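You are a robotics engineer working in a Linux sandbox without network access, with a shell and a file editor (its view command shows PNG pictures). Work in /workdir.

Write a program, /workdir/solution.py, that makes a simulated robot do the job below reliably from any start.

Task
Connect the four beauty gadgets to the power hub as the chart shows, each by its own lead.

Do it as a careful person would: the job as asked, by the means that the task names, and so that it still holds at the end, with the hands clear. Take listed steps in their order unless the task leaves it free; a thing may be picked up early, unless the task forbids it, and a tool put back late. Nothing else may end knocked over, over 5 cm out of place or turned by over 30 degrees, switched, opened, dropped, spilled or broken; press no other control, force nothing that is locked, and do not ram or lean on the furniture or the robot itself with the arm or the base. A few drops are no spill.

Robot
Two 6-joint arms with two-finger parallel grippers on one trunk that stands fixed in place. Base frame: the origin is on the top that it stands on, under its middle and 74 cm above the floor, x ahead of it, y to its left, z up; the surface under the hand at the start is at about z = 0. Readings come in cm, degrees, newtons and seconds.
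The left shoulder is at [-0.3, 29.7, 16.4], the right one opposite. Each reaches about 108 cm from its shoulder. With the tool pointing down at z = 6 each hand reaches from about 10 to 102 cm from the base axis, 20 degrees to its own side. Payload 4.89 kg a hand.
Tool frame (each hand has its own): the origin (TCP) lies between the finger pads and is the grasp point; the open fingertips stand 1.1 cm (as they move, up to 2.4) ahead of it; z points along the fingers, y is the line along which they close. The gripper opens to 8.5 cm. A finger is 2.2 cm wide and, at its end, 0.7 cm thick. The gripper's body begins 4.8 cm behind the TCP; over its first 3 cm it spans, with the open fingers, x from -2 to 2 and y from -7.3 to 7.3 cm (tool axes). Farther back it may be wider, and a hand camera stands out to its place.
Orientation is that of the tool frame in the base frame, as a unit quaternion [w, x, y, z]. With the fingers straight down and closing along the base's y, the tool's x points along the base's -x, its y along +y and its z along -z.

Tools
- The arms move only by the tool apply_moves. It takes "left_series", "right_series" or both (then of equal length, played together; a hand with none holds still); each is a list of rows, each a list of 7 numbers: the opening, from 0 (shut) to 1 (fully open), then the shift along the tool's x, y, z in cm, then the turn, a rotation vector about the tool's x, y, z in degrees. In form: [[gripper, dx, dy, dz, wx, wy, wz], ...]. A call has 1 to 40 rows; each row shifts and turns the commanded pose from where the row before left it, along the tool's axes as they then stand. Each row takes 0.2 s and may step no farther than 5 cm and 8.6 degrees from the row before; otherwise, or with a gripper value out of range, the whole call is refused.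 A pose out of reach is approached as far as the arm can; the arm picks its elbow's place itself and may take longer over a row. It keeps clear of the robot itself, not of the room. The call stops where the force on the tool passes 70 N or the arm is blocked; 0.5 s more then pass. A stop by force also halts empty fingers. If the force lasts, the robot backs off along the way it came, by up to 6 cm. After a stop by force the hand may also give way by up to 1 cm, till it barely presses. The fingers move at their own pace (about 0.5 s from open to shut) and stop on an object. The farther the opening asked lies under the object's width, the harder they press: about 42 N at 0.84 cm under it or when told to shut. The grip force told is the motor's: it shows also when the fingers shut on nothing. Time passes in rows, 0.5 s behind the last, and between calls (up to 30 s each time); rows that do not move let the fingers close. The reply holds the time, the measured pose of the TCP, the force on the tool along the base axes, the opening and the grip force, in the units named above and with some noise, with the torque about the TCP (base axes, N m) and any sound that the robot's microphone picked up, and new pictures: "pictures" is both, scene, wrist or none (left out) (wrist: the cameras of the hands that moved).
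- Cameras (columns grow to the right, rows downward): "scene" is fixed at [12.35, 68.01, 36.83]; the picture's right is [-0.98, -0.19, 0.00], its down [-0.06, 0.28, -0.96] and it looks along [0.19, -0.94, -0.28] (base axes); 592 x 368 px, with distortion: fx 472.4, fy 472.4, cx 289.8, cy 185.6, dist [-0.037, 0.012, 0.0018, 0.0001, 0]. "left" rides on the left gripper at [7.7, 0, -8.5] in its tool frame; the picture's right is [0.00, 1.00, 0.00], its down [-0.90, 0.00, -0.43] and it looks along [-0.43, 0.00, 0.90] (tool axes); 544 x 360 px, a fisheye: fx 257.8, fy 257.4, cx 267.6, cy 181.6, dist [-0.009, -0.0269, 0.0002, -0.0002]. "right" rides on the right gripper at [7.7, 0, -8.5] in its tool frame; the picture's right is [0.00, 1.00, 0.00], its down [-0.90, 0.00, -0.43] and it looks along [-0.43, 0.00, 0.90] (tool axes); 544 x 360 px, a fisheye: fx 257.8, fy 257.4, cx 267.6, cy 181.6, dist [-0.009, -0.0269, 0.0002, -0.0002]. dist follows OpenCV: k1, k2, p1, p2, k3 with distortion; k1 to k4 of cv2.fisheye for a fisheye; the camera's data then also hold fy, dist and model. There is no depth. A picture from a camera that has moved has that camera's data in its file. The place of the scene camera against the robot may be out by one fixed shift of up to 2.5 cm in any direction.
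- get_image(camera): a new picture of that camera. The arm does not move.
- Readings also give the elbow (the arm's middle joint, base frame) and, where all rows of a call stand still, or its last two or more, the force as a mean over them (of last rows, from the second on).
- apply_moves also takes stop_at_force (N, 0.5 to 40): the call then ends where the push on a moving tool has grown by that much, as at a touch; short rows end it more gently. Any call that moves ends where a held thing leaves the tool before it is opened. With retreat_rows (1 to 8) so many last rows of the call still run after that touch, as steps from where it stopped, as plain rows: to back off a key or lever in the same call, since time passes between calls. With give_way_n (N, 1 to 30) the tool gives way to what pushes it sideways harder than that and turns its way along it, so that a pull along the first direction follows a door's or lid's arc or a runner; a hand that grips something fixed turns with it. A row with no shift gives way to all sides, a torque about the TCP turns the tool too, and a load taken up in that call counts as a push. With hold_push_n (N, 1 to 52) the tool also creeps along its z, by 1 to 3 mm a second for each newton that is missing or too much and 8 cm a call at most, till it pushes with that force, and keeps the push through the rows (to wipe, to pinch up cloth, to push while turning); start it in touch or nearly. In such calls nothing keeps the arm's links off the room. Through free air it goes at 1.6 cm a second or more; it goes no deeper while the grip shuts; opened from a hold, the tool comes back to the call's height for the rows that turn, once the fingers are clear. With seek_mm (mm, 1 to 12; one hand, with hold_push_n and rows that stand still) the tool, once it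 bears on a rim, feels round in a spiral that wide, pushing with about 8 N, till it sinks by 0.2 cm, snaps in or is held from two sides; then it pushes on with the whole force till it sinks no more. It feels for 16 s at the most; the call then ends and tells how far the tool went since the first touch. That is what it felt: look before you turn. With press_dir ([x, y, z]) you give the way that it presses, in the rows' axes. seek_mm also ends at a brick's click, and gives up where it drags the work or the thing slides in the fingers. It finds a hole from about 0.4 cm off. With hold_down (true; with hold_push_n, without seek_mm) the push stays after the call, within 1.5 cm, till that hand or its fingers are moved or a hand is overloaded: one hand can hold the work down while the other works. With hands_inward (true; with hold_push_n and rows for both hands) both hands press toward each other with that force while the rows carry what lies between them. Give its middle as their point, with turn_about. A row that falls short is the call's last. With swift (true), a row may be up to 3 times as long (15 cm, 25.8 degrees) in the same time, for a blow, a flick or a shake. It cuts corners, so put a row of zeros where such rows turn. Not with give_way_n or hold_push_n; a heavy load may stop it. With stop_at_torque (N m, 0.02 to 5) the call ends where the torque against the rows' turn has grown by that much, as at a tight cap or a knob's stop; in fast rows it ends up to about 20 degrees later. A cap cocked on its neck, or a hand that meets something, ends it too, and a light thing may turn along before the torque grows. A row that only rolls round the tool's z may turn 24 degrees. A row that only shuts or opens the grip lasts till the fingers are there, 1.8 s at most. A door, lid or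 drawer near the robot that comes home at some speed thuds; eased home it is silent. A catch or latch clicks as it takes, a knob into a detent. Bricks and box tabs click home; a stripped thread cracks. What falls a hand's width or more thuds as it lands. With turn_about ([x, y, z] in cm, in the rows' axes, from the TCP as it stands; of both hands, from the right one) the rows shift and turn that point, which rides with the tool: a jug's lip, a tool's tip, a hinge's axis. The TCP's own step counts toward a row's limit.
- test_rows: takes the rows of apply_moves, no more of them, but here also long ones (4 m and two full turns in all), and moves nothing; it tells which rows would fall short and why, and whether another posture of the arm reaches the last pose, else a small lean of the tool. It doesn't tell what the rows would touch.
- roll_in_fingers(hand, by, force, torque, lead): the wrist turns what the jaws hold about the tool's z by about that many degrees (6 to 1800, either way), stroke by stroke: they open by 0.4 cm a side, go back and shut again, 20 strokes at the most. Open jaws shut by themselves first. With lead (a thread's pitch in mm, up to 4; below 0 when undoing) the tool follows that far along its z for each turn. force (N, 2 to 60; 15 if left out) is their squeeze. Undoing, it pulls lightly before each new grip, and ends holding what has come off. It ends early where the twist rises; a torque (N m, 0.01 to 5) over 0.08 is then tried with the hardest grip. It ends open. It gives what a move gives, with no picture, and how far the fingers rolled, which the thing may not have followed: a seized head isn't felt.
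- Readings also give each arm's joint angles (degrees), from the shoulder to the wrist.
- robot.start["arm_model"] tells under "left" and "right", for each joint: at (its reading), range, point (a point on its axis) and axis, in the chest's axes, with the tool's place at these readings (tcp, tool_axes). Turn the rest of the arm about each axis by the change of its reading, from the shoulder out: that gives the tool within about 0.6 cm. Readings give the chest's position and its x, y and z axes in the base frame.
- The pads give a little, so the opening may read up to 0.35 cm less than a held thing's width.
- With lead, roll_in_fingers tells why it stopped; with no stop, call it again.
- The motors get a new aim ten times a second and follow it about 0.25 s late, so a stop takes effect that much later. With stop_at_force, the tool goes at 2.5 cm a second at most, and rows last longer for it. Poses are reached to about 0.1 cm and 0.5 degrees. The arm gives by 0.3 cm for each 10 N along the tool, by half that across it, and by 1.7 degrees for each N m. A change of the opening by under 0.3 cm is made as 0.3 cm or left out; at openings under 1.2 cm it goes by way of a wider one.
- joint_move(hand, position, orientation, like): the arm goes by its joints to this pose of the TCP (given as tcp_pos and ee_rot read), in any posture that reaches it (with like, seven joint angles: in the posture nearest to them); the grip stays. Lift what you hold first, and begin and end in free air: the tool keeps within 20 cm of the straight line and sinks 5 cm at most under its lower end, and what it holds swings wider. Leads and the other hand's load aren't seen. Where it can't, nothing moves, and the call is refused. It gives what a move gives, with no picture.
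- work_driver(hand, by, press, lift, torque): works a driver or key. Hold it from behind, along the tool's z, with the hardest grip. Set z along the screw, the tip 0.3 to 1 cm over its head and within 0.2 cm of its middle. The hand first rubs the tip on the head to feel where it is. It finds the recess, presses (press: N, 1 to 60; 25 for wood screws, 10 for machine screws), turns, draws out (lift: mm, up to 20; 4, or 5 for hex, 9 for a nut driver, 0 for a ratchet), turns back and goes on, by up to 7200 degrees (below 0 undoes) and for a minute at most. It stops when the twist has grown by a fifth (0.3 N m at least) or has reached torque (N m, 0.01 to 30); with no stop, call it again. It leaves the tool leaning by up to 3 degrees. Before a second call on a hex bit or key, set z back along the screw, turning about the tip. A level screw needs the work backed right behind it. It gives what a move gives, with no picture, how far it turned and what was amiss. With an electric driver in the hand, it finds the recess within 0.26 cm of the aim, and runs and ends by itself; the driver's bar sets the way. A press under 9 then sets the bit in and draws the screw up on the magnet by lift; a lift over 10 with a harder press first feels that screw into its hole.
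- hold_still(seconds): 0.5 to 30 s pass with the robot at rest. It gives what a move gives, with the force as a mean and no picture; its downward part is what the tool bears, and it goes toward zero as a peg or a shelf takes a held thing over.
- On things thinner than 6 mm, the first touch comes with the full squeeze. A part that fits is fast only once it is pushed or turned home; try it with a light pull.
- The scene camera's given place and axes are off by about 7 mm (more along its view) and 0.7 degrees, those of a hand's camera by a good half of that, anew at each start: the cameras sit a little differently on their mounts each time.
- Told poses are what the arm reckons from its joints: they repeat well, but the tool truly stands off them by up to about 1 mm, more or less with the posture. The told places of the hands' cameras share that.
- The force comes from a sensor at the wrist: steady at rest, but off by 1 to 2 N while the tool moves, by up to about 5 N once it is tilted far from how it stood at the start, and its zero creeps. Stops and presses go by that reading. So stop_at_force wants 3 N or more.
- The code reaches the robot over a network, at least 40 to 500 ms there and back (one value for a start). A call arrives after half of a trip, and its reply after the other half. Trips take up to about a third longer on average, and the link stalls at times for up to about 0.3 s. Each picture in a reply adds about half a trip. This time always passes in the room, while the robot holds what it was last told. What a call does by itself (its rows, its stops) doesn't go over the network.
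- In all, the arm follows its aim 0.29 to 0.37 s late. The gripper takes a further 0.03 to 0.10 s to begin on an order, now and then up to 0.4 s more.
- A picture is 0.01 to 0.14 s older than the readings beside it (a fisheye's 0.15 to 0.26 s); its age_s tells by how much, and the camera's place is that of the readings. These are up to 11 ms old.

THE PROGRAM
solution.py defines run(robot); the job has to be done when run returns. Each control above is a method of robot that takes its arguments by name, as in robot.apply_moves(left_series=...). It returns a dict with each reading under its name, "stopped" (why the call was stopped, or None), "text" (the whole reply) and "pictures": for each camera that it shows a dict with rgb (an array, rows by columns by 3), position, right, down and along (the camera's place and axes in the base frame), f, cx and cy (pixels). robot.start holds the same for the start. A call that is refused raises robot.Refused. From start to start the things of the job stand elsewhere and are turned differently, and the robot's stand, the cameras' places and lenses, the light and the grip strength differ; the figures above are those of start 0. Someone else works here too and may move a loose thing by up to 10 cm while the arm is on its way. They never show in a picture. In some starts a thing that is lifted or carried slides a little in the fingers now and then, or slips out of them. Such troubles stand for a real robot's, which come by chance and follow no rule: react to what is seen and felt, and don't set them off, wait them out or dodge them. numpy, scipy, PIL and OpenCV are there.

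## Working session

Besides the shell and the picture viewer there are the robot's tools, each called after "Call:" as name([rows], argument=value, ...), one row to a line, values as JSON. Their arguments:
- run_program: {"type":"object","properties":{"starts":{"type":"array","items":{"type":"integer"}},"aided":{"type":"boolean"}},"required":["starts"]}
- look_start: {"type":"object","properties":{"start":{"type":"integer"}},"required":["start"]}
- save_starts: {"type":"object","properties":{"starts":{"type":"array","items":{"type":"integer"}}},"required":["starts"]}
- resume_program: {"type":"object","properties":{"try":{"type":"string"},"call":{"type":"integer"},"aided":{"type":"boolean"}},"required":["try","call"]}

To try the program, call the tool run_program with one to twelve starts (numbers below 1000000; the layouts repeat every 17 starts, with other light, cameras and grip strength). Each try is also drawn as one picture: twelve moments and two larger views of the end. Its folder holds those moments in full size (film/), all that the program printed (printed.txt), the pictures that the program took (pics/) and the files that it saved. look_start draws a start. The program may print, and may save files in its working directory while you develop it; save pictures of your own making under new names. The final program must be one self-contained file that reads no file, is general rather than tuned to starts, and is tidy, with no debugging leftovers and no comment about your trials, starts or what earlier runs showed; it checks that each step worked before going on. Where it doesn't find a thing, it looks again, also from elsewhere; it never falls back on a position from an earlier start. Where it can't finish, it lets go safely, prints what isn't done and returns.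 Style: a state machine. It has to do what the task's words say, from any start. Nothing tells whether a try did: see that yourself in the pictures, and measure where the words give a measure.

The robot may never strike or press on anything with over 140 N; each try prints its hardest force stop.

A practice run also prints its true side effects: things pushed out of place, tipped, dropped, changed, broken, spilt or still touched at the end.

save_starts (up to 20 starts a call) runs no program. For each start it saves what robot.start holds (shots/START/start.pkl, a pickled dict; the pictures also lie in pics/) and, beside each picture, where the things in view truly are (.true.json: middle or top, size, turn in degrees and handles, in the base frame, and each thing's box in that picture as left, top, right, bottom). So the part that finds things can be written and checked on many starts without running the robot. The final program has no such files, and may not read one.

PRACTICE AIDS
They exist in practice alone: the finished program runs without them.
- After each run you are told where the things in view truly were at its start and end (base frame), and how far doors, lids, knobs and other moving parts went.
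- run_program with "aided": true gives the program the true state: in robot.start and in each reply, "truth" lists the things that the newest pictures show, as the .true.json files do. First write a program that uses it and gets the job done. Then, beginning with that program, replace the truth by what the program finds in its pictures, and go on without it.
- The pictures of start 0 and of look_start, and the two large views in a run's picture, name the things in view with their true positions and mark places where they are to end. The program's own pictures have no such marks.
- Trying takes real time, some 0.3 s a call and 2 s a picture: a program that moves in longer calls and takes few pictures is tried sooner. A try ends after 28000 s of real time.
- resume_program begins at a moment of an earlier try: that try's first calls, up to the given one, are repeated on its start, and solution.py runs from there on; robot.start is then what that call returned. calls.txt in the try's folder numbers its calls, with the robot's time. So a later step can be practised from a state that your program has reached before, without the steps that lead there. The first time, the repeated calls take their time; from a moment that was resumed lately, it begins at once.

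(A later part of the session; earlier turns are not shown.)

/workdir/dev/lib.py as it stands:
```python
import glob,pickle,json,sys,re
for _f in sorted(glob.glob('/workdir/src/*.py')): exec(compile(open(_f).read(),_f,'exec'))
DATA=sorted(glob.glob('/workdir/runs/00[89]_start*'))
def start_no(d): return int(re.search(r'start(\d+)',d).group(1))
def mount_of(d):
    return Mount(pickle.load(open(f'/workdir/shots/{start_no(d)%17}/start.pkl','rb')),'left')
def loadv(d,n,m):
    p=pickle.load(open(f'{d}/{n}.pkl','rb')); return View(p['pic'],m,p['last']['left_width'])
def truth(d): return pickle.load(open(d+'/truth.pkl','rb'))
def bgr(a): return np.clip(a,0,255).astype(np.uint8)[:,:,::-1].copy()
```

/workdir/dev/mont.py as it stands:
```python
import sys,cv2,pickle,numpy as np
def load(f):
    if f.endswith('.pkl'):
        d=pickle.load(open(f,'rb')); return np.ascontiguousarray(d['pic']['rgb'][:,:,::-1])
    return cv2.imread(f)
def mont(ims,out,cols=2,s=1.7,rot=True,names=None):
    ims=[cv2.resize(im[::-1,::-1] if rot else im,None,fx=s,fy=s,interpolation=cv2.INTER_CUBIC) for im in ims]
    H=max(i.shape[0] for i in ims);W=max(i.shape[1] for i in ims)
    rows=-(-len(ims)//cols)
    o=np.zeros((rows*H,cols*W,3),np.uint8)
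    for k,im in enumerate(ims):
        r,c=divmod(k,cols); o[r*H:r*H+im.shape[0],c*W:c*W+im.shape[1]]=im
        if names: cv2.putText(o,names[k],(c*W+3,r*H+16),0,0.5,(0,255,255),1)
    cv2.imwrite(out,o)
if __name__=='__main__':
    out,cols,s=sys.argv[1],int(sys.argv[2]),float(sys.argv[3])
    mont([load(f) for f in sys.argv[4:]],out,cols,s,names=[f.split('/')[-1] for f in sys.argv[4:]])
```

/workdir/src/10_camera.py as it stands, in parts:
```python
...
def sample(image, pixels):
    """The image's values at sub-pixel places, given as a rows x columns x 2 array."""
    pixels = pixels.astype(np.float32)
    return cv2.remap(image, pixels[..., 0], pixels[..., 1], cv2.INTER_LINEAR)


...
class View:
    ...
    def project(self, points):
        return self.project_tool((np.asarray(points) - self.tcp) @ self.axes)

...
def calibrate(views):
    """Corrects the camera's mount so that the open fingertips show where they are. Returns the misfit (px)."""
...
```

```bash
cd /workdir && python3 dev/mont.py view/m.png 2 1.6 runs/008_start17/top0.pkl runs/008_start17/top1.pkl runs/008_start17/front1.pkl runs/008_start17/near0.pkl runs/008_start17/near1.pkl runs/006_start0/at0.pkl; ls runs/006_start0 runs/004_start0; python3 -c "
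import pickle
for t in pickle.load(open('runs/008_start17/truth.pkl','rb')): print(t)"
```

```text
runs/004_start0:
at0.pkl
at1.pkl
calls.txt
done0.pkl
done1.pkl
film
film.png
grip0.pkl
grip1.pkl
in0.pkl
in1.pkl
lift0.pkl
lift1.pkl
over.pkl
pics
pre0.pkl
pre1.pkl
printed.txt
side0.pkl
side1.pkl
sidein0.pkl
sidein1.pkl
solution.py

runs/006_start0:
after0.pkl
after1.pkl
after2.pkl
at0.pkl
at1.pkl
at2.pkl
calls.txt
done0.pkl
done1.pkl
done2.pkl
film
film.png
grip0.pkl
grip1.pkl
grip2.pkl
in0.pkl
in1.pkl
in2.pkl
pics
printed.txt
solution.py
{'name': 'red lead', 'centre': [20.2, -3.4, 0.2], 'corners': [[13.8, -1.9, 0.2], [14.0, -5.9, 0.2], [29.0, -5.9, 0.6], [28.2, 0.9, 0.6]], 'top_z': 0.6}
{'name': 'red plug', 'centre': [31.1, -5.7, 0.6], 'size': [1.2, 1.2, 4.6], 'yaw': -84.0, 'tilt': 90, 'foot_top_z': [0.0, 1.2]}
{'name': 'red plug', 'centre': [30.3, 1.1, 0.6], 'size': [1.2, 1.2, 4.6], 'yaw': -84.0, 'tilt': 90, 'foot_top_z': [0.0, 1.2]}
{'name': 'blue lead', 'centre': [21.2, 10.3, 0.2], 'corners': [[15.1, 11.7, 0.2], [15.5, 6.7, 0.2], [30.2, 8.9, 0.4], [28.6, 15.5, 0.5]], 'top_z': 0.5}
{'name': 'blue plug', 'centre': [30.6, 16.0, 0.5], 'size': [1.8, 1.0, 4.5], 'yaw': -77.0, 'tilt': 90, 'foot_top_z': [0.0, 1.0]}
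{'name': 'blue plug', 'centre': [32.0, 9.4, 0.5], 'size': [1.4, 0.9, 4.2], 'yaw': -77.0, 'tilt': 90, 'foot_top_z': [0.0, 0.9]}
{'name': 'black lead', 'centre': [21.9, -31.9, 0.2], 'corners': [[15.3, -32.0, 0.2], [17.5, -36.5, 0.2], [30.9, -32.2, 0.6], [28.6, -25.8, 0.6]], 'top_z': 0.6}
{'name': 'black plug', 'centre': [32.9, -31.5, 0.6], 'size': [1.2, 1.2, 4.6], 'yaw': -70.0, 'tilt': 90, 'foot_top_z': [0.0, 1.2]}
{'name': 'black plug', 'centre': [30.6, -25.1, 0.6], 'size': [1.2, 1.2, 4.6], 'yaw': -70.0, 'tilt': 90, 'foot_top_z': [0.0, 1.2]}
{'name': 'yellow lead', 'centre': [22.6, -18.0, 0.2], 'corners': [[16.2, -16.3, 0.2], [16.4, -20.8, 0.2], [31.3, -20.7, 0.4], [30.7, -13.9, 0.5]], 'top_z': 0.5}
{'name': 'yellow plug', 'centre': [32.8, -13.7, 0.5], 'size': [1.8, 1.0, 4.5], 'yaw': -85.0, 'tilt': 90, 'foot_top_z': [0.0, 1.0]}
{'name': 'yellow plug', 'centre': [33.2, -20.5, 0.5], 'size': [1.4, 0.9, 4.2], 'yaw': -85.0, 'tilt': 90, 'foot_top_z': [0.0, 0.9]}
{'name': 'lit mirror', 'centre': [47.5, 15.8, 10.5], 'size': [9.8, 10.0, 20.9], 'yaw': -90.0, 'tilt': 0, 'foot_top_z': [0.0, 20.9]}
{'name': 'nail drill', 'centre': [47.5, 5.2, 9.4], 'size': [8.8, 10.0, 18.8], 'yaw': -90.0, 'tilt': 0, 'foot_top_z': [0.0, 18.8]}
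{'name': 'power hub', 'centre': [47.5, -8.5, 3.1], 'size': [15.6, 10.0, 6.2], 'yaw': -90.0, 'tilt': 0, 'foot_top_z': [0.0, 6.2]}
{'name': 'purple pyjama top', 'centre': [52.8, 34.7, 4.4], 'corners': [[44.3, 44.8, 0.2], [46.5, 27.2, 6.1], [61.8, 27.6, 0.3], [59.3, 49.5, 0.7]], 'top_z': 14.4, 'own_corners': [[62.2, 35.5, 0.4], [51.8, 32.9, 0.2], [60.9, 47.6, 1.2], [59.7, 28.8, 0.1]], 'lies_open': 0.12, 'neck': [41.8, 37.9, 0.4]}
{'name': 'wax warmer', 'centre': [47.5, -22.4, 6.3], 'size': [9.2, 10.0, 12.5], 'yaw': -90.0, 'tilt': 0, 'foot_top_z': [0.0, 12.5]}
{'name': 'brush washer', 'centre': [47.5, -33.0, 7.1], 'size': [9.2, 10.0, 14.2], 'yaw': -90.0, 'tilt': 0, 'foot_top_z': [0.0, 14.2]}
```

View /workdir/view/m.png

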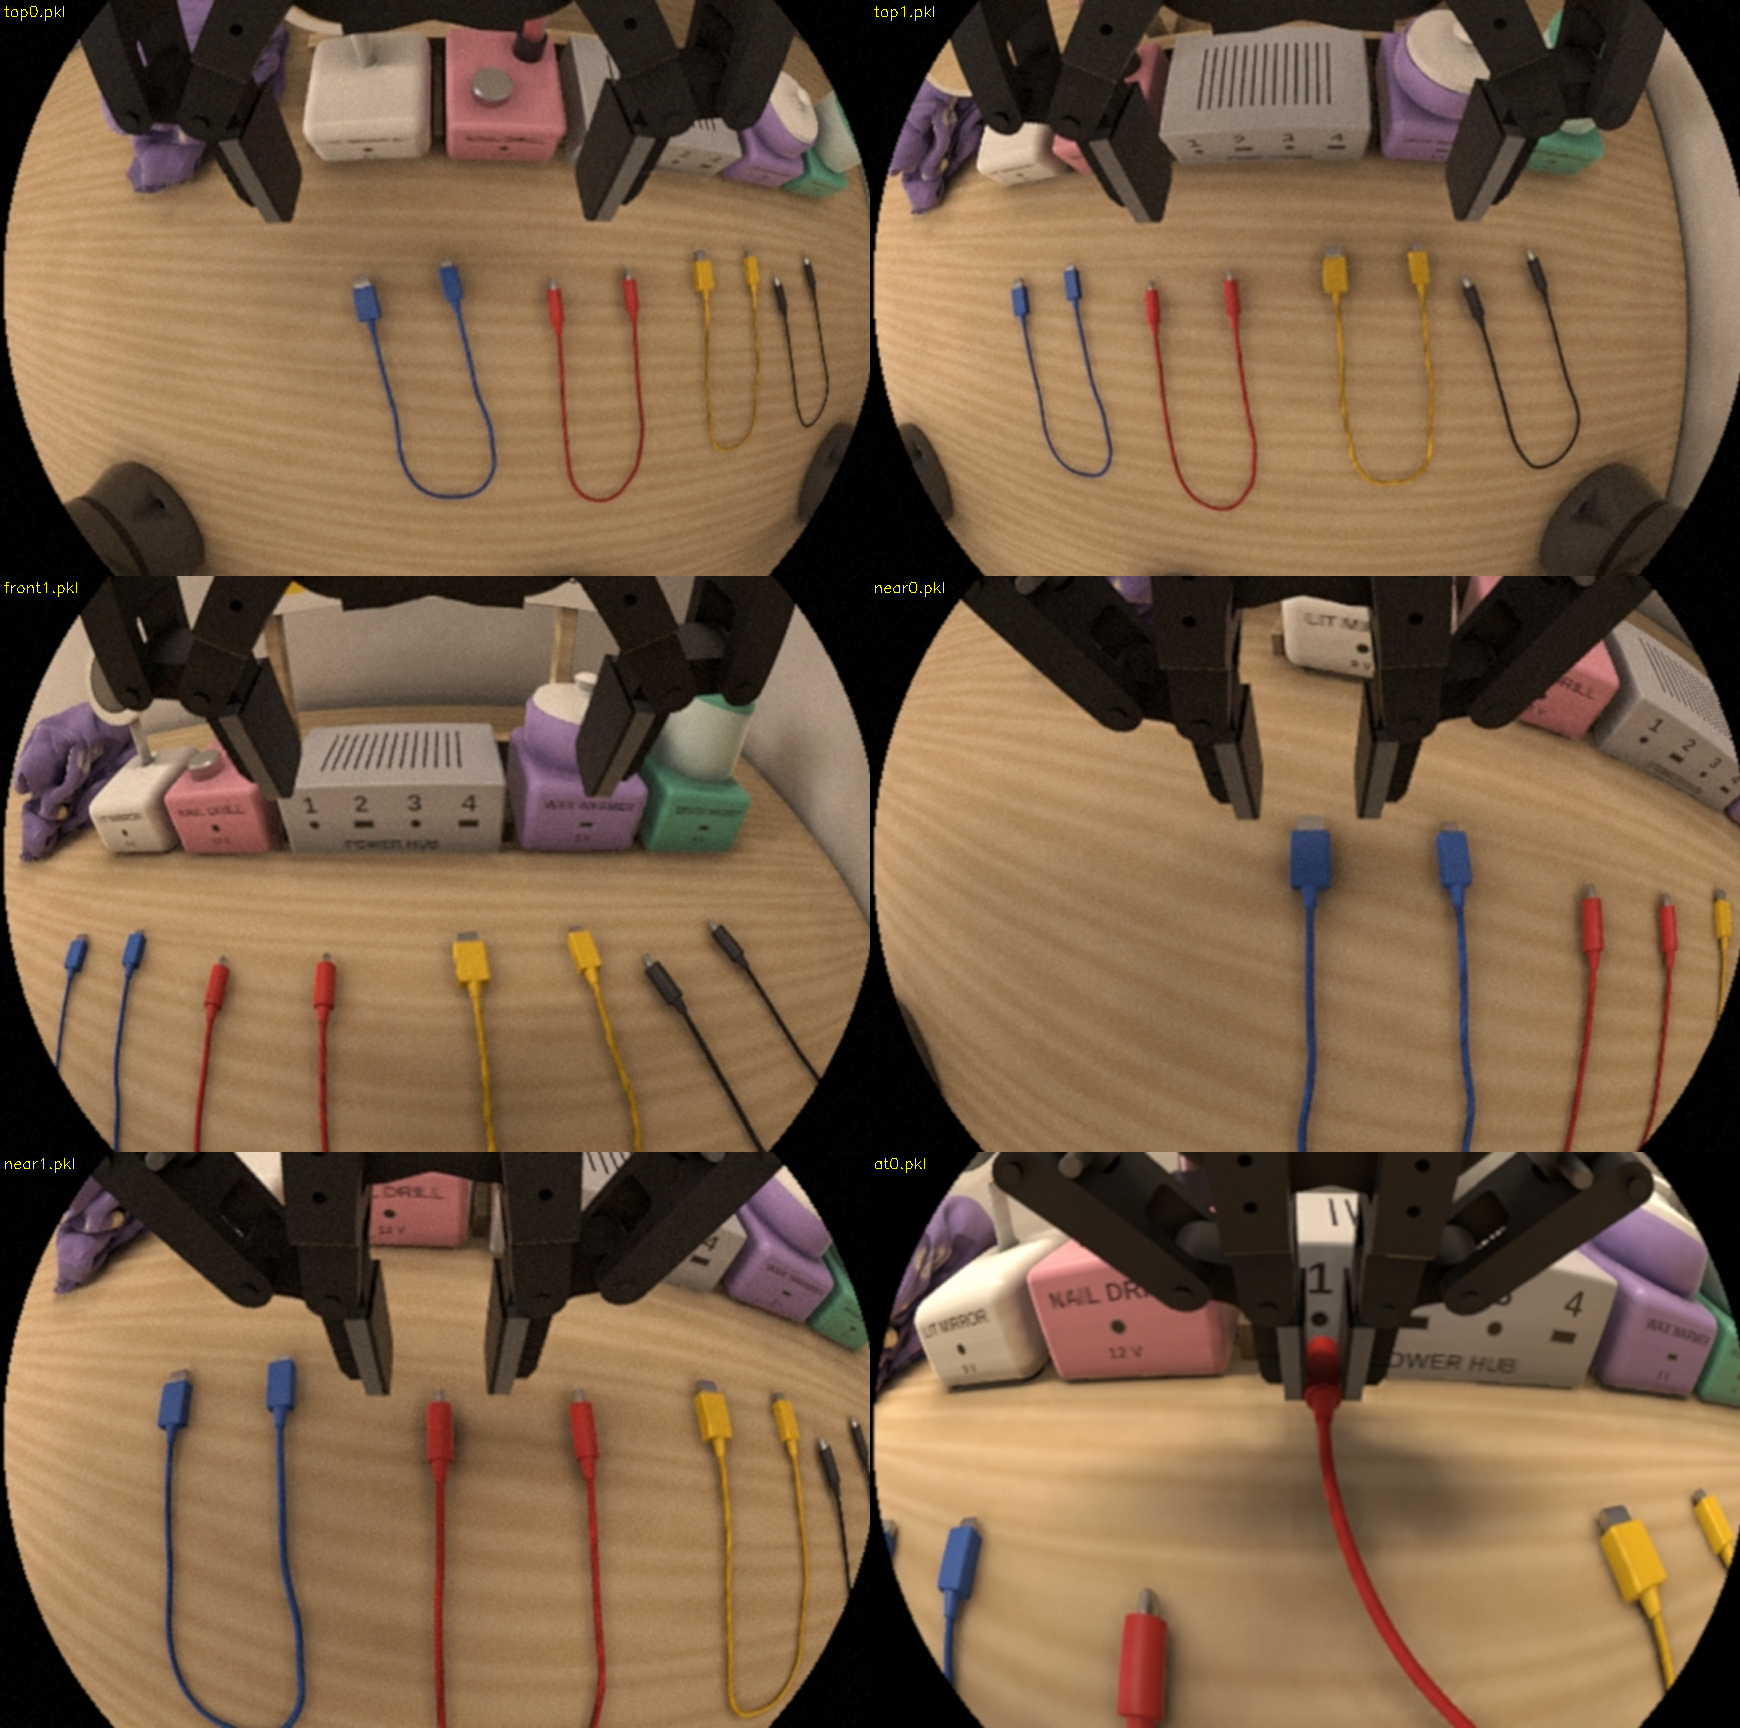

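```bash
cd /workdir && sed -n '/^def run/,$p' runs/006_start0/solution.py; cut -c1-170 runs/006_start0/printed.txt | head -70
```

```text
def run(robot):
    L=Hand(robot,'left'); Rr=Hand(robot,'right')
    L.move([30,10,30],tool_R(0,0))
    Rr.move([36,-55,30],tool_R(0,0))
    for k,(c,yaw,w,sock,hz,half) in enumerate([((31.1,-5.7),6,1.2,(42.5,-3.1,2.8),0.6,2.3),((32.8,-13.7),5,1.8,(42.5,-13.9,2.8),0.5,2.25),((32.0,9.4),13,1.4,(42.5,-22.4,2.8),0.45,2.1)]):
        R=tool_R(yaw,PITCH); d=np.array([np.cos(np.radians(yaw)),np.sin(np.radians(yaw)),0])
        tip=np.array([c[0],c[1],0.42])+d*0.0
        g=(w+1.2)/8.5
        L.move(tip-R[:,2]*2.4+[0,0,8],R,g=g)
        L.move(tip-R[:,2]*2.4+[0,0,1],R)
        L.move(tip-R[:,2]*2.4,R)
        L.move(L.p,g=0,still=2,free=False); L.snap(f'grip{k}')
        p,Rg=L.meas()
        loc=Rg.T@(np.array([c[0],c[1],hz])+d*half-p); print('tip in tool',loc, L.o['left_width'])
        L.move(p+[0,0,5],R)
        R=tool_R(0,PITCH); S=np.array(sock)-R@loc
        L.move(S+[-4,0,2],R); L.move(S+[-1,0,0],R); L.snap(f'at{k}')
        for off in [(0,dy,0) for dy in np.arange(-0.25,0.26,0.05)]+[(0,0,dz) for dz in np.arange(-0.3,0.31,0.05)]:
            L.move(S+off+[-0.3,0,0],R); a=L.meas(); t0=a[0]+a[1]@loc-sock
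            L.move(S+off+[0.5,0,0],R,step=0.1,stop_at_force=4,free=False); a=L.meas(); t1=a[0]+a[1]@loc-sock
            print(k,np.round(off,2),np.round(t0,2),np.round(t1,2),L.force(),bool(L.o['stopped']),extra(L.o))
            L.move(S+off+[-0.3,0,0],R)
        L.snap(f'after{k}')
        L.move(S+[-0.3,0,0],R)
        for x in np.arange(0,1.9,0.1):
            L.move(S+[x,0,0],R,free=False,still=2); a=L.meas(); t1=a[0]+a[1]@loc-sock
            print(' push',round(x,2),np.round(t1,2),L.force(),L.o['left_moment'],extra(L.o))
            if L.force()[0]<-45: break
        L.snap(f'in{k}')
        p,_=L.meas()
        L.move(p,R,free=False); L.move(p,g=g,still=2); L.move(p-R[:,2]*6,R); o=L.snap(f'done{k}')
        print([t for t in o['truth'] if 'plug' in t['name'] and t['centre'][2]>1])
RESYNC stopped in row 3 (right hand): the arm was blocked; the commanded pose is now the measured one ['the right forearm leant on something, up to 30 N', 'stops so far: 
tip in tool [-2.23269023  0.01839893  2.97744513] 1.16
0 [ 0.   -0.25  0.  ] [-0.26 -0.29 -0.02] [ 0.05 -0.31 -0.01] [-0.2 -0.3 -0.9] True ['the right forearm leant on something, up to 10 N', 'stops so far: 1']
0 [ 0.  -0.2  0. ] [-0.28 -0.2  -0.01] [ 0.07 -0.24 -0.02] [ 0.3  0.2 -0.4] True ['the right forearm leant on something, up to 10 N', 'stops so far: 1']
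0 [ 0.   -0.15  0.  ] [-0.28 -0.14 -0.01] [ 0.07 -0.18 -0.  ] [ 0.1  0.  -0.9] True ['the right forearm leant on something, up to 10 N', 'stops so far: 1']
0 [ 0.  -0.1  0. ] [-0.32 -0.16 -0.01] [ 0.1  -0.11 -0.01] [-0.3 -0.4 -0.3] True ['the right forearm leant on something, up to 10 N', 'stops so far: 1']
0 [ 0.   -0.05  0.  ] [-0.31 -0.05  0.  ] [ 0.11 -0.05  0.01] [ 0.6  0.7 -0.6] True ['the right forearm leant on something, up to 10 N', 'stops so far: 1']
0 [ 0. -0.  0.] [-0.3  -0.06  0.01] [ 0.16 -0.05  0.  ] [0.6 0.  0.8] True ['the right forearm leant on something, up to 10 N', 'stops so far: 1']
0 [0.   0.05 0.  ] [-0.35 -0.02 -0.01] [0.16 0.04 0.03] [0.1 0.5 0.2] True ['the right forearm leant on something, up to 10 N', 'stops so far: 1']
0 [0.  0.1 0. ] [-0.25  0.05 -0.01] [ 0.18  0.08 -0.  ] [0.7 0.1 0. ] True ['the right forearm leant on something, up to 10 N', 'stops so far: 1']
0 [0.   0.15 0.  ] [-0.31  0.12  0.01] [0.19 0.1  0.06] [-0.2  0.5 -0.5] True ['the right forearm leant on something, up to 10 N', 'stops so far: 1']
0 [0.  0.2 0. ] [-0.27  0.22  0.05] [0.13 0.16 0.05] [ 0.1 -0.4  0.7] True ['the right forearm leant on something, up to 10 N', 'stops so far: 1']
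0 [0.   0.25 0.  ] [-0.3   0.21  0.02] [ 0.08  0.26 -0.  ] [ 0.2  0.  -0.3] True ['the right forearm leant on something, up to 10 N', 'stops so far: 1']
0 [ 0.   0.  -0.3] [-0.27 -0.01 -0.32] [ 0.08 -0.   -0.33] [ 0.7 -0.6 -0.5] True ['the right forearm leant on something, up to 10 N', 'stops so far: 1']
0 [ 0.    0.   -0.25] [-0.3   0.01 -0.3 ] [ 0.13 -0.03 -0.29] [ 0.1  0.3 -0.9] True ['the right forearm leant on something, up to 10 N', 'stops so far: 1']
0 [ 0.   0.  -0.2] [-0.27 -0.   -0.2 ] [ 0.13 -0.04 -0.21] [ 0.1  0.  -0.6] True ['the right forearm leant on something, up to 10 N', 'stops so far: 1']
0 [ 0.    0.   -0.15] [-0.29 -0.03 -0.11] [ 0.17 -0.01 -0.08] [ 0.2 -0.5 -0.2] True ['the right forearm leant on something, up to 10 N', 'stops so far: 1']
0 [ 0.   0.  -0.1] [-0.33  0.01 -0.11] [ 0.17  0.   -0.13] [-0.1  0.3 -0.5] True ['the right forearm leant on something, up to 10 N', 'stops so far: 1']
0 [ 0.    0.   -0.05] [-0.32  0.01 -0.06] [ 0.23  0.   -0.04] [ 0.8  1.3 -0.2] True ['the right forearm leant on something, up to 9 N', 'stops so far: 1']
0 [ 0.  0. -0.] [-0.33 -0.01 -0.06] [ 0.25  0.02 -0.01] [ 1.   0.9 -0.8] True ['the right forearm leant on something, up to 10 N', 'stops so far: 1']
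0 [0.   0.   0.05] [-0.35 -0.02  0.06] [ 0.29 -0.01  0.07] [1.  0.6 0.2] True ['the right forearm leant on something, up to 10 N', 'stops so far: 1']
0 [0.  0.  0.1] [-0.31 -0.02  0.17] [0.35 0.01 0.12] [ 0.1  0.7 -1.4] True ['the right forearm leant on something, up to 10 N', 'stops so far: 1']
0 [0.   0.   0.15] [-0.3  -0.    0.21] [0.33 0.   0.17] [-2.3  0.3 -0.9] False ['the right forearm leant on something, up to 9 N', 'stops so far: 1']
0 [0.  0.  0.2] [-0.35 -0.01  0.19] [ 0.32 -0.    0.18] [ 0.8  0.2 -2.3] True ['the right forearm leant on something, up to 10 N', 'stops so far: 1']
0 [0.   0.   0.25] [-0.29  0.01  0.3 ] [0.32 0.04 0.21] [ 0.   0.7 -1.1] True ['the right forearm leant on something, up to 9 N', 'stops so far: 1']
0 [0.  0.  0.3] [-0.31 -0.01  0.32] [0.28 0.02 0.23] [ 1.1  0.6 -1.8] True ['the right forearm leant on something, up to 10 N', 'stops so far: 1']
 push 0.0 [-0.02 -0.02 -0.02] [0.4 0.3 0.2] [-0.04, 0.05, -0.01] ['the right forearm leant on something, up to 9 N', 'stops so far: 1']
 push 0.1 [ 0.08 -0.02 -0.03] [ 0.5  0.4 -0.2] [-0.06, 0.05, -0.03] ['the right forearm leant on something, up to 9 N', 'stops so far: 1']
 push 0.2 [ 0.18 -0.   -0.03] [0. 0. 0.] [-0.02, 0.05, -0.01] ['the right forearm leant on something, up to 9 N', 'stops so far: 1']
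 push 0.3 [ 0.23 -0.01 -0.02] [-0.9  0.7  0.1] [-0.13, 0.16, -0.06] ['the right forearm leant on something, up to 9 N', 'stops so far: 1']
 push 0.4 [ 0.24 -0.01 -0.01] [-2.6  0.3  0.2] [-0.1, 0.17, -0.05] ['the right forearm leant on something, up to 9 N', 'stops so far: 1']
 push 0.5 [ 0.26 -0.   -0.  ] [-6.5  2.8  1. ] [-0.08, 0.15, 0.01] ['the right forearm leant on something, up to 9 N', 'stops so far: 1']
 push 0.6 [0.37 0.01 0.03] [-5.8  2.   1.7] [0.02, 0.17, 0.05] ['the right forearm leant on something, up to 9 N', 'stops so far: 1']
 push 0.7 [0.54 0.01 0.08] [-4.9  2.1  0.8] [0.02, 0.09, 0.05] ['the right forearm leant on something, up to 9 N', 'stops so far: 1']
 push 0.8 [0.56 0.01 0.08] [-6.7  2.7  2.5] [0.03, 0.05, 0.06] ['the right forearm leant on something, up to 9 N', 'stops so far: 1']
 push 0.9 [0.65 0.03 0.08] [-8.4  2.3  2.4] [-0.01, 0.08, 0.03] ['the right forearm leant on something, up to 9 N', 'stops so far: 1']
 push 1.0 [0.69 0.02 0.07] [-8.6  1.3  0.6] [0.03, 0.11, 0.03] ['the right forearm leant on something, up to 9 N', 'stops so far: 1']
 push 1.1 [0.67 0.03 0.06] [-10.1   2.1   2.8] [-0.03, 0.11, 0.03] ['the right forearm leant on something, up to 9 N', 'stops so far: 1']
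 push 1.2 [0.7  0.04 0.06] [-12.2   1.1   1.4] [-0.05, 0.22, 0.0] ['the right forearm leant on something, up to 9 N', 'stops so far: 1']
 push 1.3 [0.7  0.03 0.06] [-15.7  -0.1   1.9] [0.01, 0.33, 0.01] ['the right forearm leant on something, up to 9 N', 'stops so far: 1']
 push 1.4 [0.75 0.03 0.05] [-18.7   3.6   4.9] [-0.05, 0.36, 0.04] ['the right forearm leant on something, up to 9 N', 'stops so far: 1']
 push 1.5 [0.77 0.03 0.06] [-19.4   3.5   4.9] [0.0, 0.35, 0.07] ['the right forearm leant on something, up to 9 N', 'stops so far: 1']
 push 1.6 [0.83 0.02 0.05] [-22.1   3.8   5.5] [-0.11, 0.41, 0.03] ['the right forearm leant on something, up to 9 N', 'stops so far: 1']
 push 1.7 [0.84 0.02 0.05] [-22.9   3.5   5.3] [-0.07, 0.43, 0.03] ['the right forearm leant on something, up to 9 N', 'stops so far: 1']
 push 1.8 [0.85 0.03 0.04] [-25.3   2.9   5.5] [-0.07, 0.47, 0.03] ['the right forearm leant on something, up to 9 N', 'stops so far: 1']
[{'name': 'red plug', 'centre': [41.0, -3.1, 2.9], 'size': [1.2, 1.2, 4.6], 'yaw': -90.0, 'tilt': 93, 'foot_top_z': [2.2, 3.6]}]
tip in tool [-2.14485536 -0.00497351  3.11451633] 1.8
1 [ 0.   -0.25  0.  ] [-0.3  -0.27  0.02] [ 0.02 -0.31 -0.01] [ 0.   0.5 -0.8] True ['the right forearm leant on something, up to 9 N', 'stops so far: 1']
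1 [ 0.  -0.2  0. ] [-0.29 -0.23 -0.02] [ 0.01 -0.23  0.05] [-0.8  0.8 -1.2] True ['the right forearm leant on something, up to 9 N', 'stops so far: 1']
1 [ 0.   -0.15  0.  ] [-0.28 -0.2   0.04] [ 0.06 -0.12  0.02] [-0.5  0.5 -1.1] True ['the right forearm leant on something, up to 10 N', 'stops so far: 1']
1 [ 0.  -0.1  0. ] [-0.28 -0.1  -0.01] [ 0.1  -0.08  0.04] [ 0.4  0.7 -0.7] True ['the right forearm leant on something, up to 9 N', 'stops so far: 1']
1 [ 0.   -0.05  0.  ] [-0.33 -0.1   0.03] [ 0.08 -0.    0.05] [ 0.1  0.7 -0.4] True ['the right forearm leant on something, up to 9 N', 'stops so far: 1']
1 [ 0. -0.  0.] [-0.29  0.05  0.  ] [ 0.03  0.05 -0.02] [-0.9  0.3 -1. ] True ['the right forearm leant on something, up to 9 N', 'stops so far: 1']
1 [0.   0.05 0.  ] [-0.27  0.09 -0.03] [ 0.03  0.04 -0.05] [ 0.1  0.7 -0.5] True ['the right forearm leant on something, up to 9 N', 'stops so far: 1']
1 [0.  0.1 0. ] [-0.31  0.05  0.01] [0.13 0.09 0.14] [0.8 0.9 1.7] True ['the right forearm leant on something, up to 10 N', 'stops so far: 1']
1 [0.   0.15 0.  ] [-0.33  0.14  0.01] [0.08 0.11 0.09] [-1.   0.1  1.7] True ['the right forearm leant on something, up to 9 N', 'stops so far: 1']
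1 [0.  0.2 0. ] [-0.31  0.15 -0.03] [ 0.    0.24 -0.06] [ 0.   0.  -0.9] True ['the right forearm leant on something, up to 9 N', 'stops so far: 1']
1 [0.   0.25 0.  ] [-0.31  0.28 -0.05] [ 0.03  0.24 -0.02] [-0.3 -0.1 -1.1] True ['the right forearm leant on something, up to 9 N', 'stops so far: 1']
1 [ 0.   0.  -0.3] [-0.35 -0.   -0.25] [-0.01 -0.06 -0.26] [-0.6 -0.3 -0.5] True ['the right forearm leant on something, up to 9 N', 'stops so far: 1']
1 [ 0.    0.   -0.25] [-0.31  0.01 -0.28] [-0.01 -0.03 -0.28] [-1.1  0.1 -0.3] True ['the right forearm leant on something, up to 9 N', 'stops so far: 1']
1 [ 0.   0.  -0.2] [-0.31  0.02 -0.23] [ 0.01  0.01 -0.25] [-0.7 -0.1 -0.6] True ['the right forearm leant on something, up to 9 N', 'stops so far: 1']
1 [ 0.    0.   -0.15] [-0.31  0.05 -0.16] [ 0.05 -0.03 -0.11] [-0.2  0.3 -0.1] True ['the right forearm leant on something, up to 9 N', 'stops so far: 1']
1 [ 0.   0.  -0.1] [-0.28 -0.01 -0.13] [-0.01 -0.07  0.05] [0.9 0.5 1.8] True ['the right forearm leant on something, up to 9 N', 'stops so far: 1']
1 [ 0.    0.   -0.05] [-0.22 -0.01 -0.05] [ 0.01 -0.07  0.07] [ 0.3 -0.1  0.4] True ['the right forearm leant on something, up to 9 N', 'stops so far: 1']
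1 [ 0.  0. -0.] [-0.35 -0.01 -0.01] [ 0.01 -0.03  0.05] [ 1.1 -0.2 -0.3] True ['the right forearm leant on something, up to 9 N', 'stops so far: 1']
1 [0.   0.   0.05] [-0.33 -0.01  0.05] [0.19 0.02 0.06] [ 1.6  0.1 -0.5] True ['the right forearm leant on something, up to 9 N', 'stops so far: 1']
1 [0.  0.  0.1] [-0.35 -0.02  0.05] [-0.02 -0.01  0.08] [ 0.3  0.1 -0.2] True ['the right forearm leant on something, up to 9 N', 'stops so far: 1']
1 [0.   0.   0.15] [-0.31 -0.05  0.13] [ 0.14 -0.04  0.08] [ 0.7  0.1 -4.2] True ['the right forearm leant on something, up to 9 N', 'stops so far: 1']
1 [0.  0.  0.2] [-0.27 -0.02  0.16] [ 0.09 -0.02  0.12] [ 0.8  0.7 -3.5] True ['the right forearm leant on something, up to 9 N', 'stops so far: 1']
1 [0.   0.   0.25] [-0.27 -0.01  0.21] [0.13 0.01 0.16] [ 0.5 -0.7 -3.4] True ['the right forearm leant on something, up to 9 N', 'stops so far: 1']
```

```bash
cd /workdir && cat > dev/t4.py <<'E'
exec(open('dev/lib.py').read())
ims=[]
for n in ['grip0','at0','in0','grip1','at1','in1','grip2','at2','in2']:
    p=pickle.load(open(f'runs/006_start0/{n}.pkl','rb'))
    im=bgr(np.asarray(p['pic']['rgb'],np.float32)**0.7*255**0.3)[::-1,::-1]
    ims.append(cv2.resize(im[70:200,235:325],None,fx=4,fy=4,interpolation=cv2.INTER_CUBIC))
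ims.append(ims[0]*0)
cv2.imwrite('view/m.png',np.vstack([np.hstack(ims[:5]),np.hstack(ims[5:])]))
E
python3 dev/t4.py
```

```text
(no output)
```

View /workdir/view/m.png

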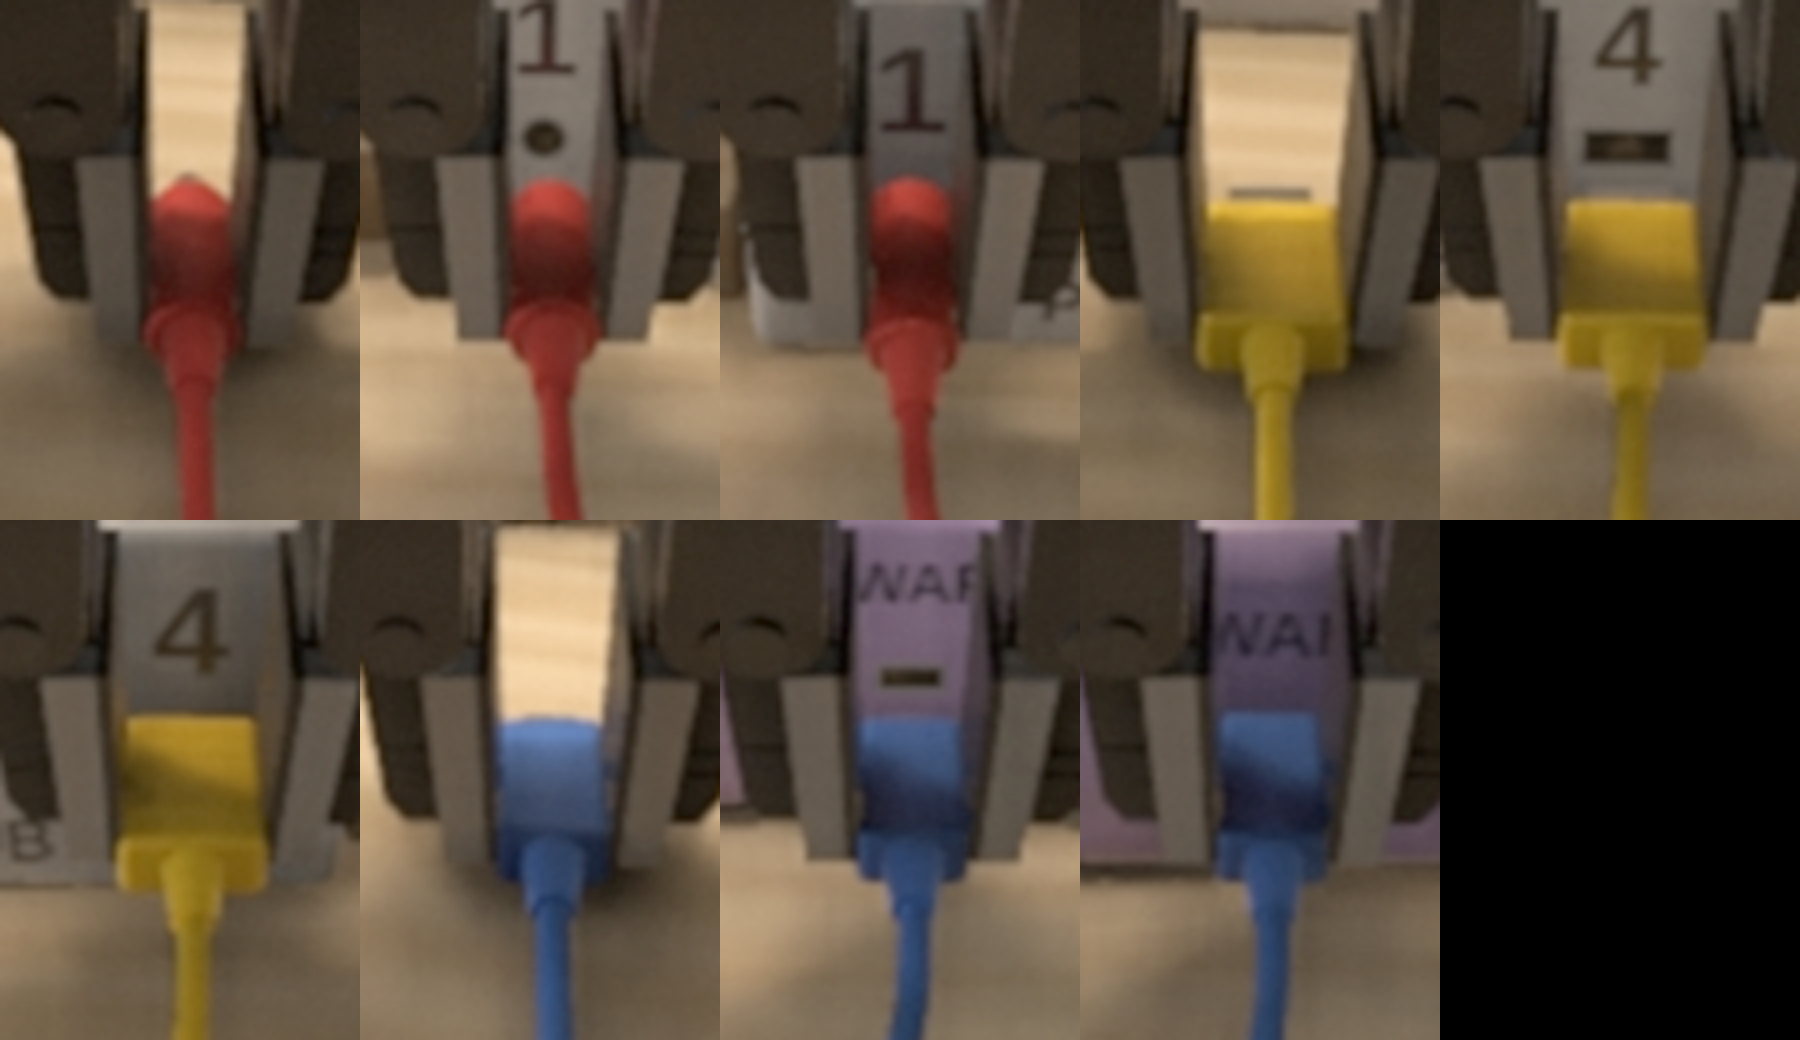

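```bash
cd /workdir && cat > dev/t5.py <<'E'
exec(open('dev/lib.py').read())
import collections
S=collections.defaultdict(list)
for d in DATA:
    m=mount_of(d); vs=[loadv(d,f'top{i}',m) for i in range(3)]; calibrate(vs)
    G=np.stack(np.meshgrid(np.arange(18,38,.5),np.arange(-25,0,.5),[0.]),-1)[:,:,0]
    tab=np.median(sample(vs[1].rgb,vs[1].project(G)).reshape(-1,3),0)
    for t in truth(d):
        if t.get('yaw')==-90 and t['size'][1]==10:
            for i in range(3):
                v=loadv(d,f'front{i}',m)
                if abs(v.tcp[1]-t['centre'][1])<12:
                    P=np.array([[[t['centre'][0]-5,t['centre'][1]+o,2.85] for o in (-3.5,3.5,-3.3,3.3)]])
                    S[t['name']].append(np.median(sample(v.rgb,v.project(P))[0],0)/tab)
for n,a in S.items():
    a=np.array(a); u=np.log(a[:,0]/a[:,1]); w=np.log(a[:,2]/a[:,1]); 
    print(n,len(a),'g',np.round([a[:,1].min(),np.median(a[:,1]),a[:,1].max()],2),'u',np.round([u.min(),np.median(u),u.max()],2),'v',np.round([w.min(),np.median(w),w.max()],2))
E
python3 dev/t5.py; python3 dev/mont.py view/m.png 3 1.15 runs/008_start19/front1.pkl runs/008_start19/front2.pkl runs/008_start19/top0.pkl runs/008_start21/front1.pkl runs/008_start21/front0.pkl runs/008_start21/top1.pkl runs/009_start29/front1.pkl runs/009_start29/front2.pkl runs/009_start28/front1.pkl
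```

```text
lit mirror 14 g [1.12 1.22 1.44] u [-0.11 -0.09 -0.07] v [0.12 0.16 0.19]
nail drill 14 g [0.71 0.78 0.86] u [0.28 0.3  0.32] v [0.24 0.29 0.32]
power hub 15 g [0.82 0.89 1.04] u [-0.11 -0.09 -0.07] v [0.15 0.19 0.22]
wax warmer 24 g [0.59 0.65 0.79] u [0.02 0.07 0.1 ] v [0.49 0.54 0.57]
brush washer 14 g [0.73 0.8  0.94] u [-0.63 -0.59 -0.55] v [0.01 0.04 0.08]
```

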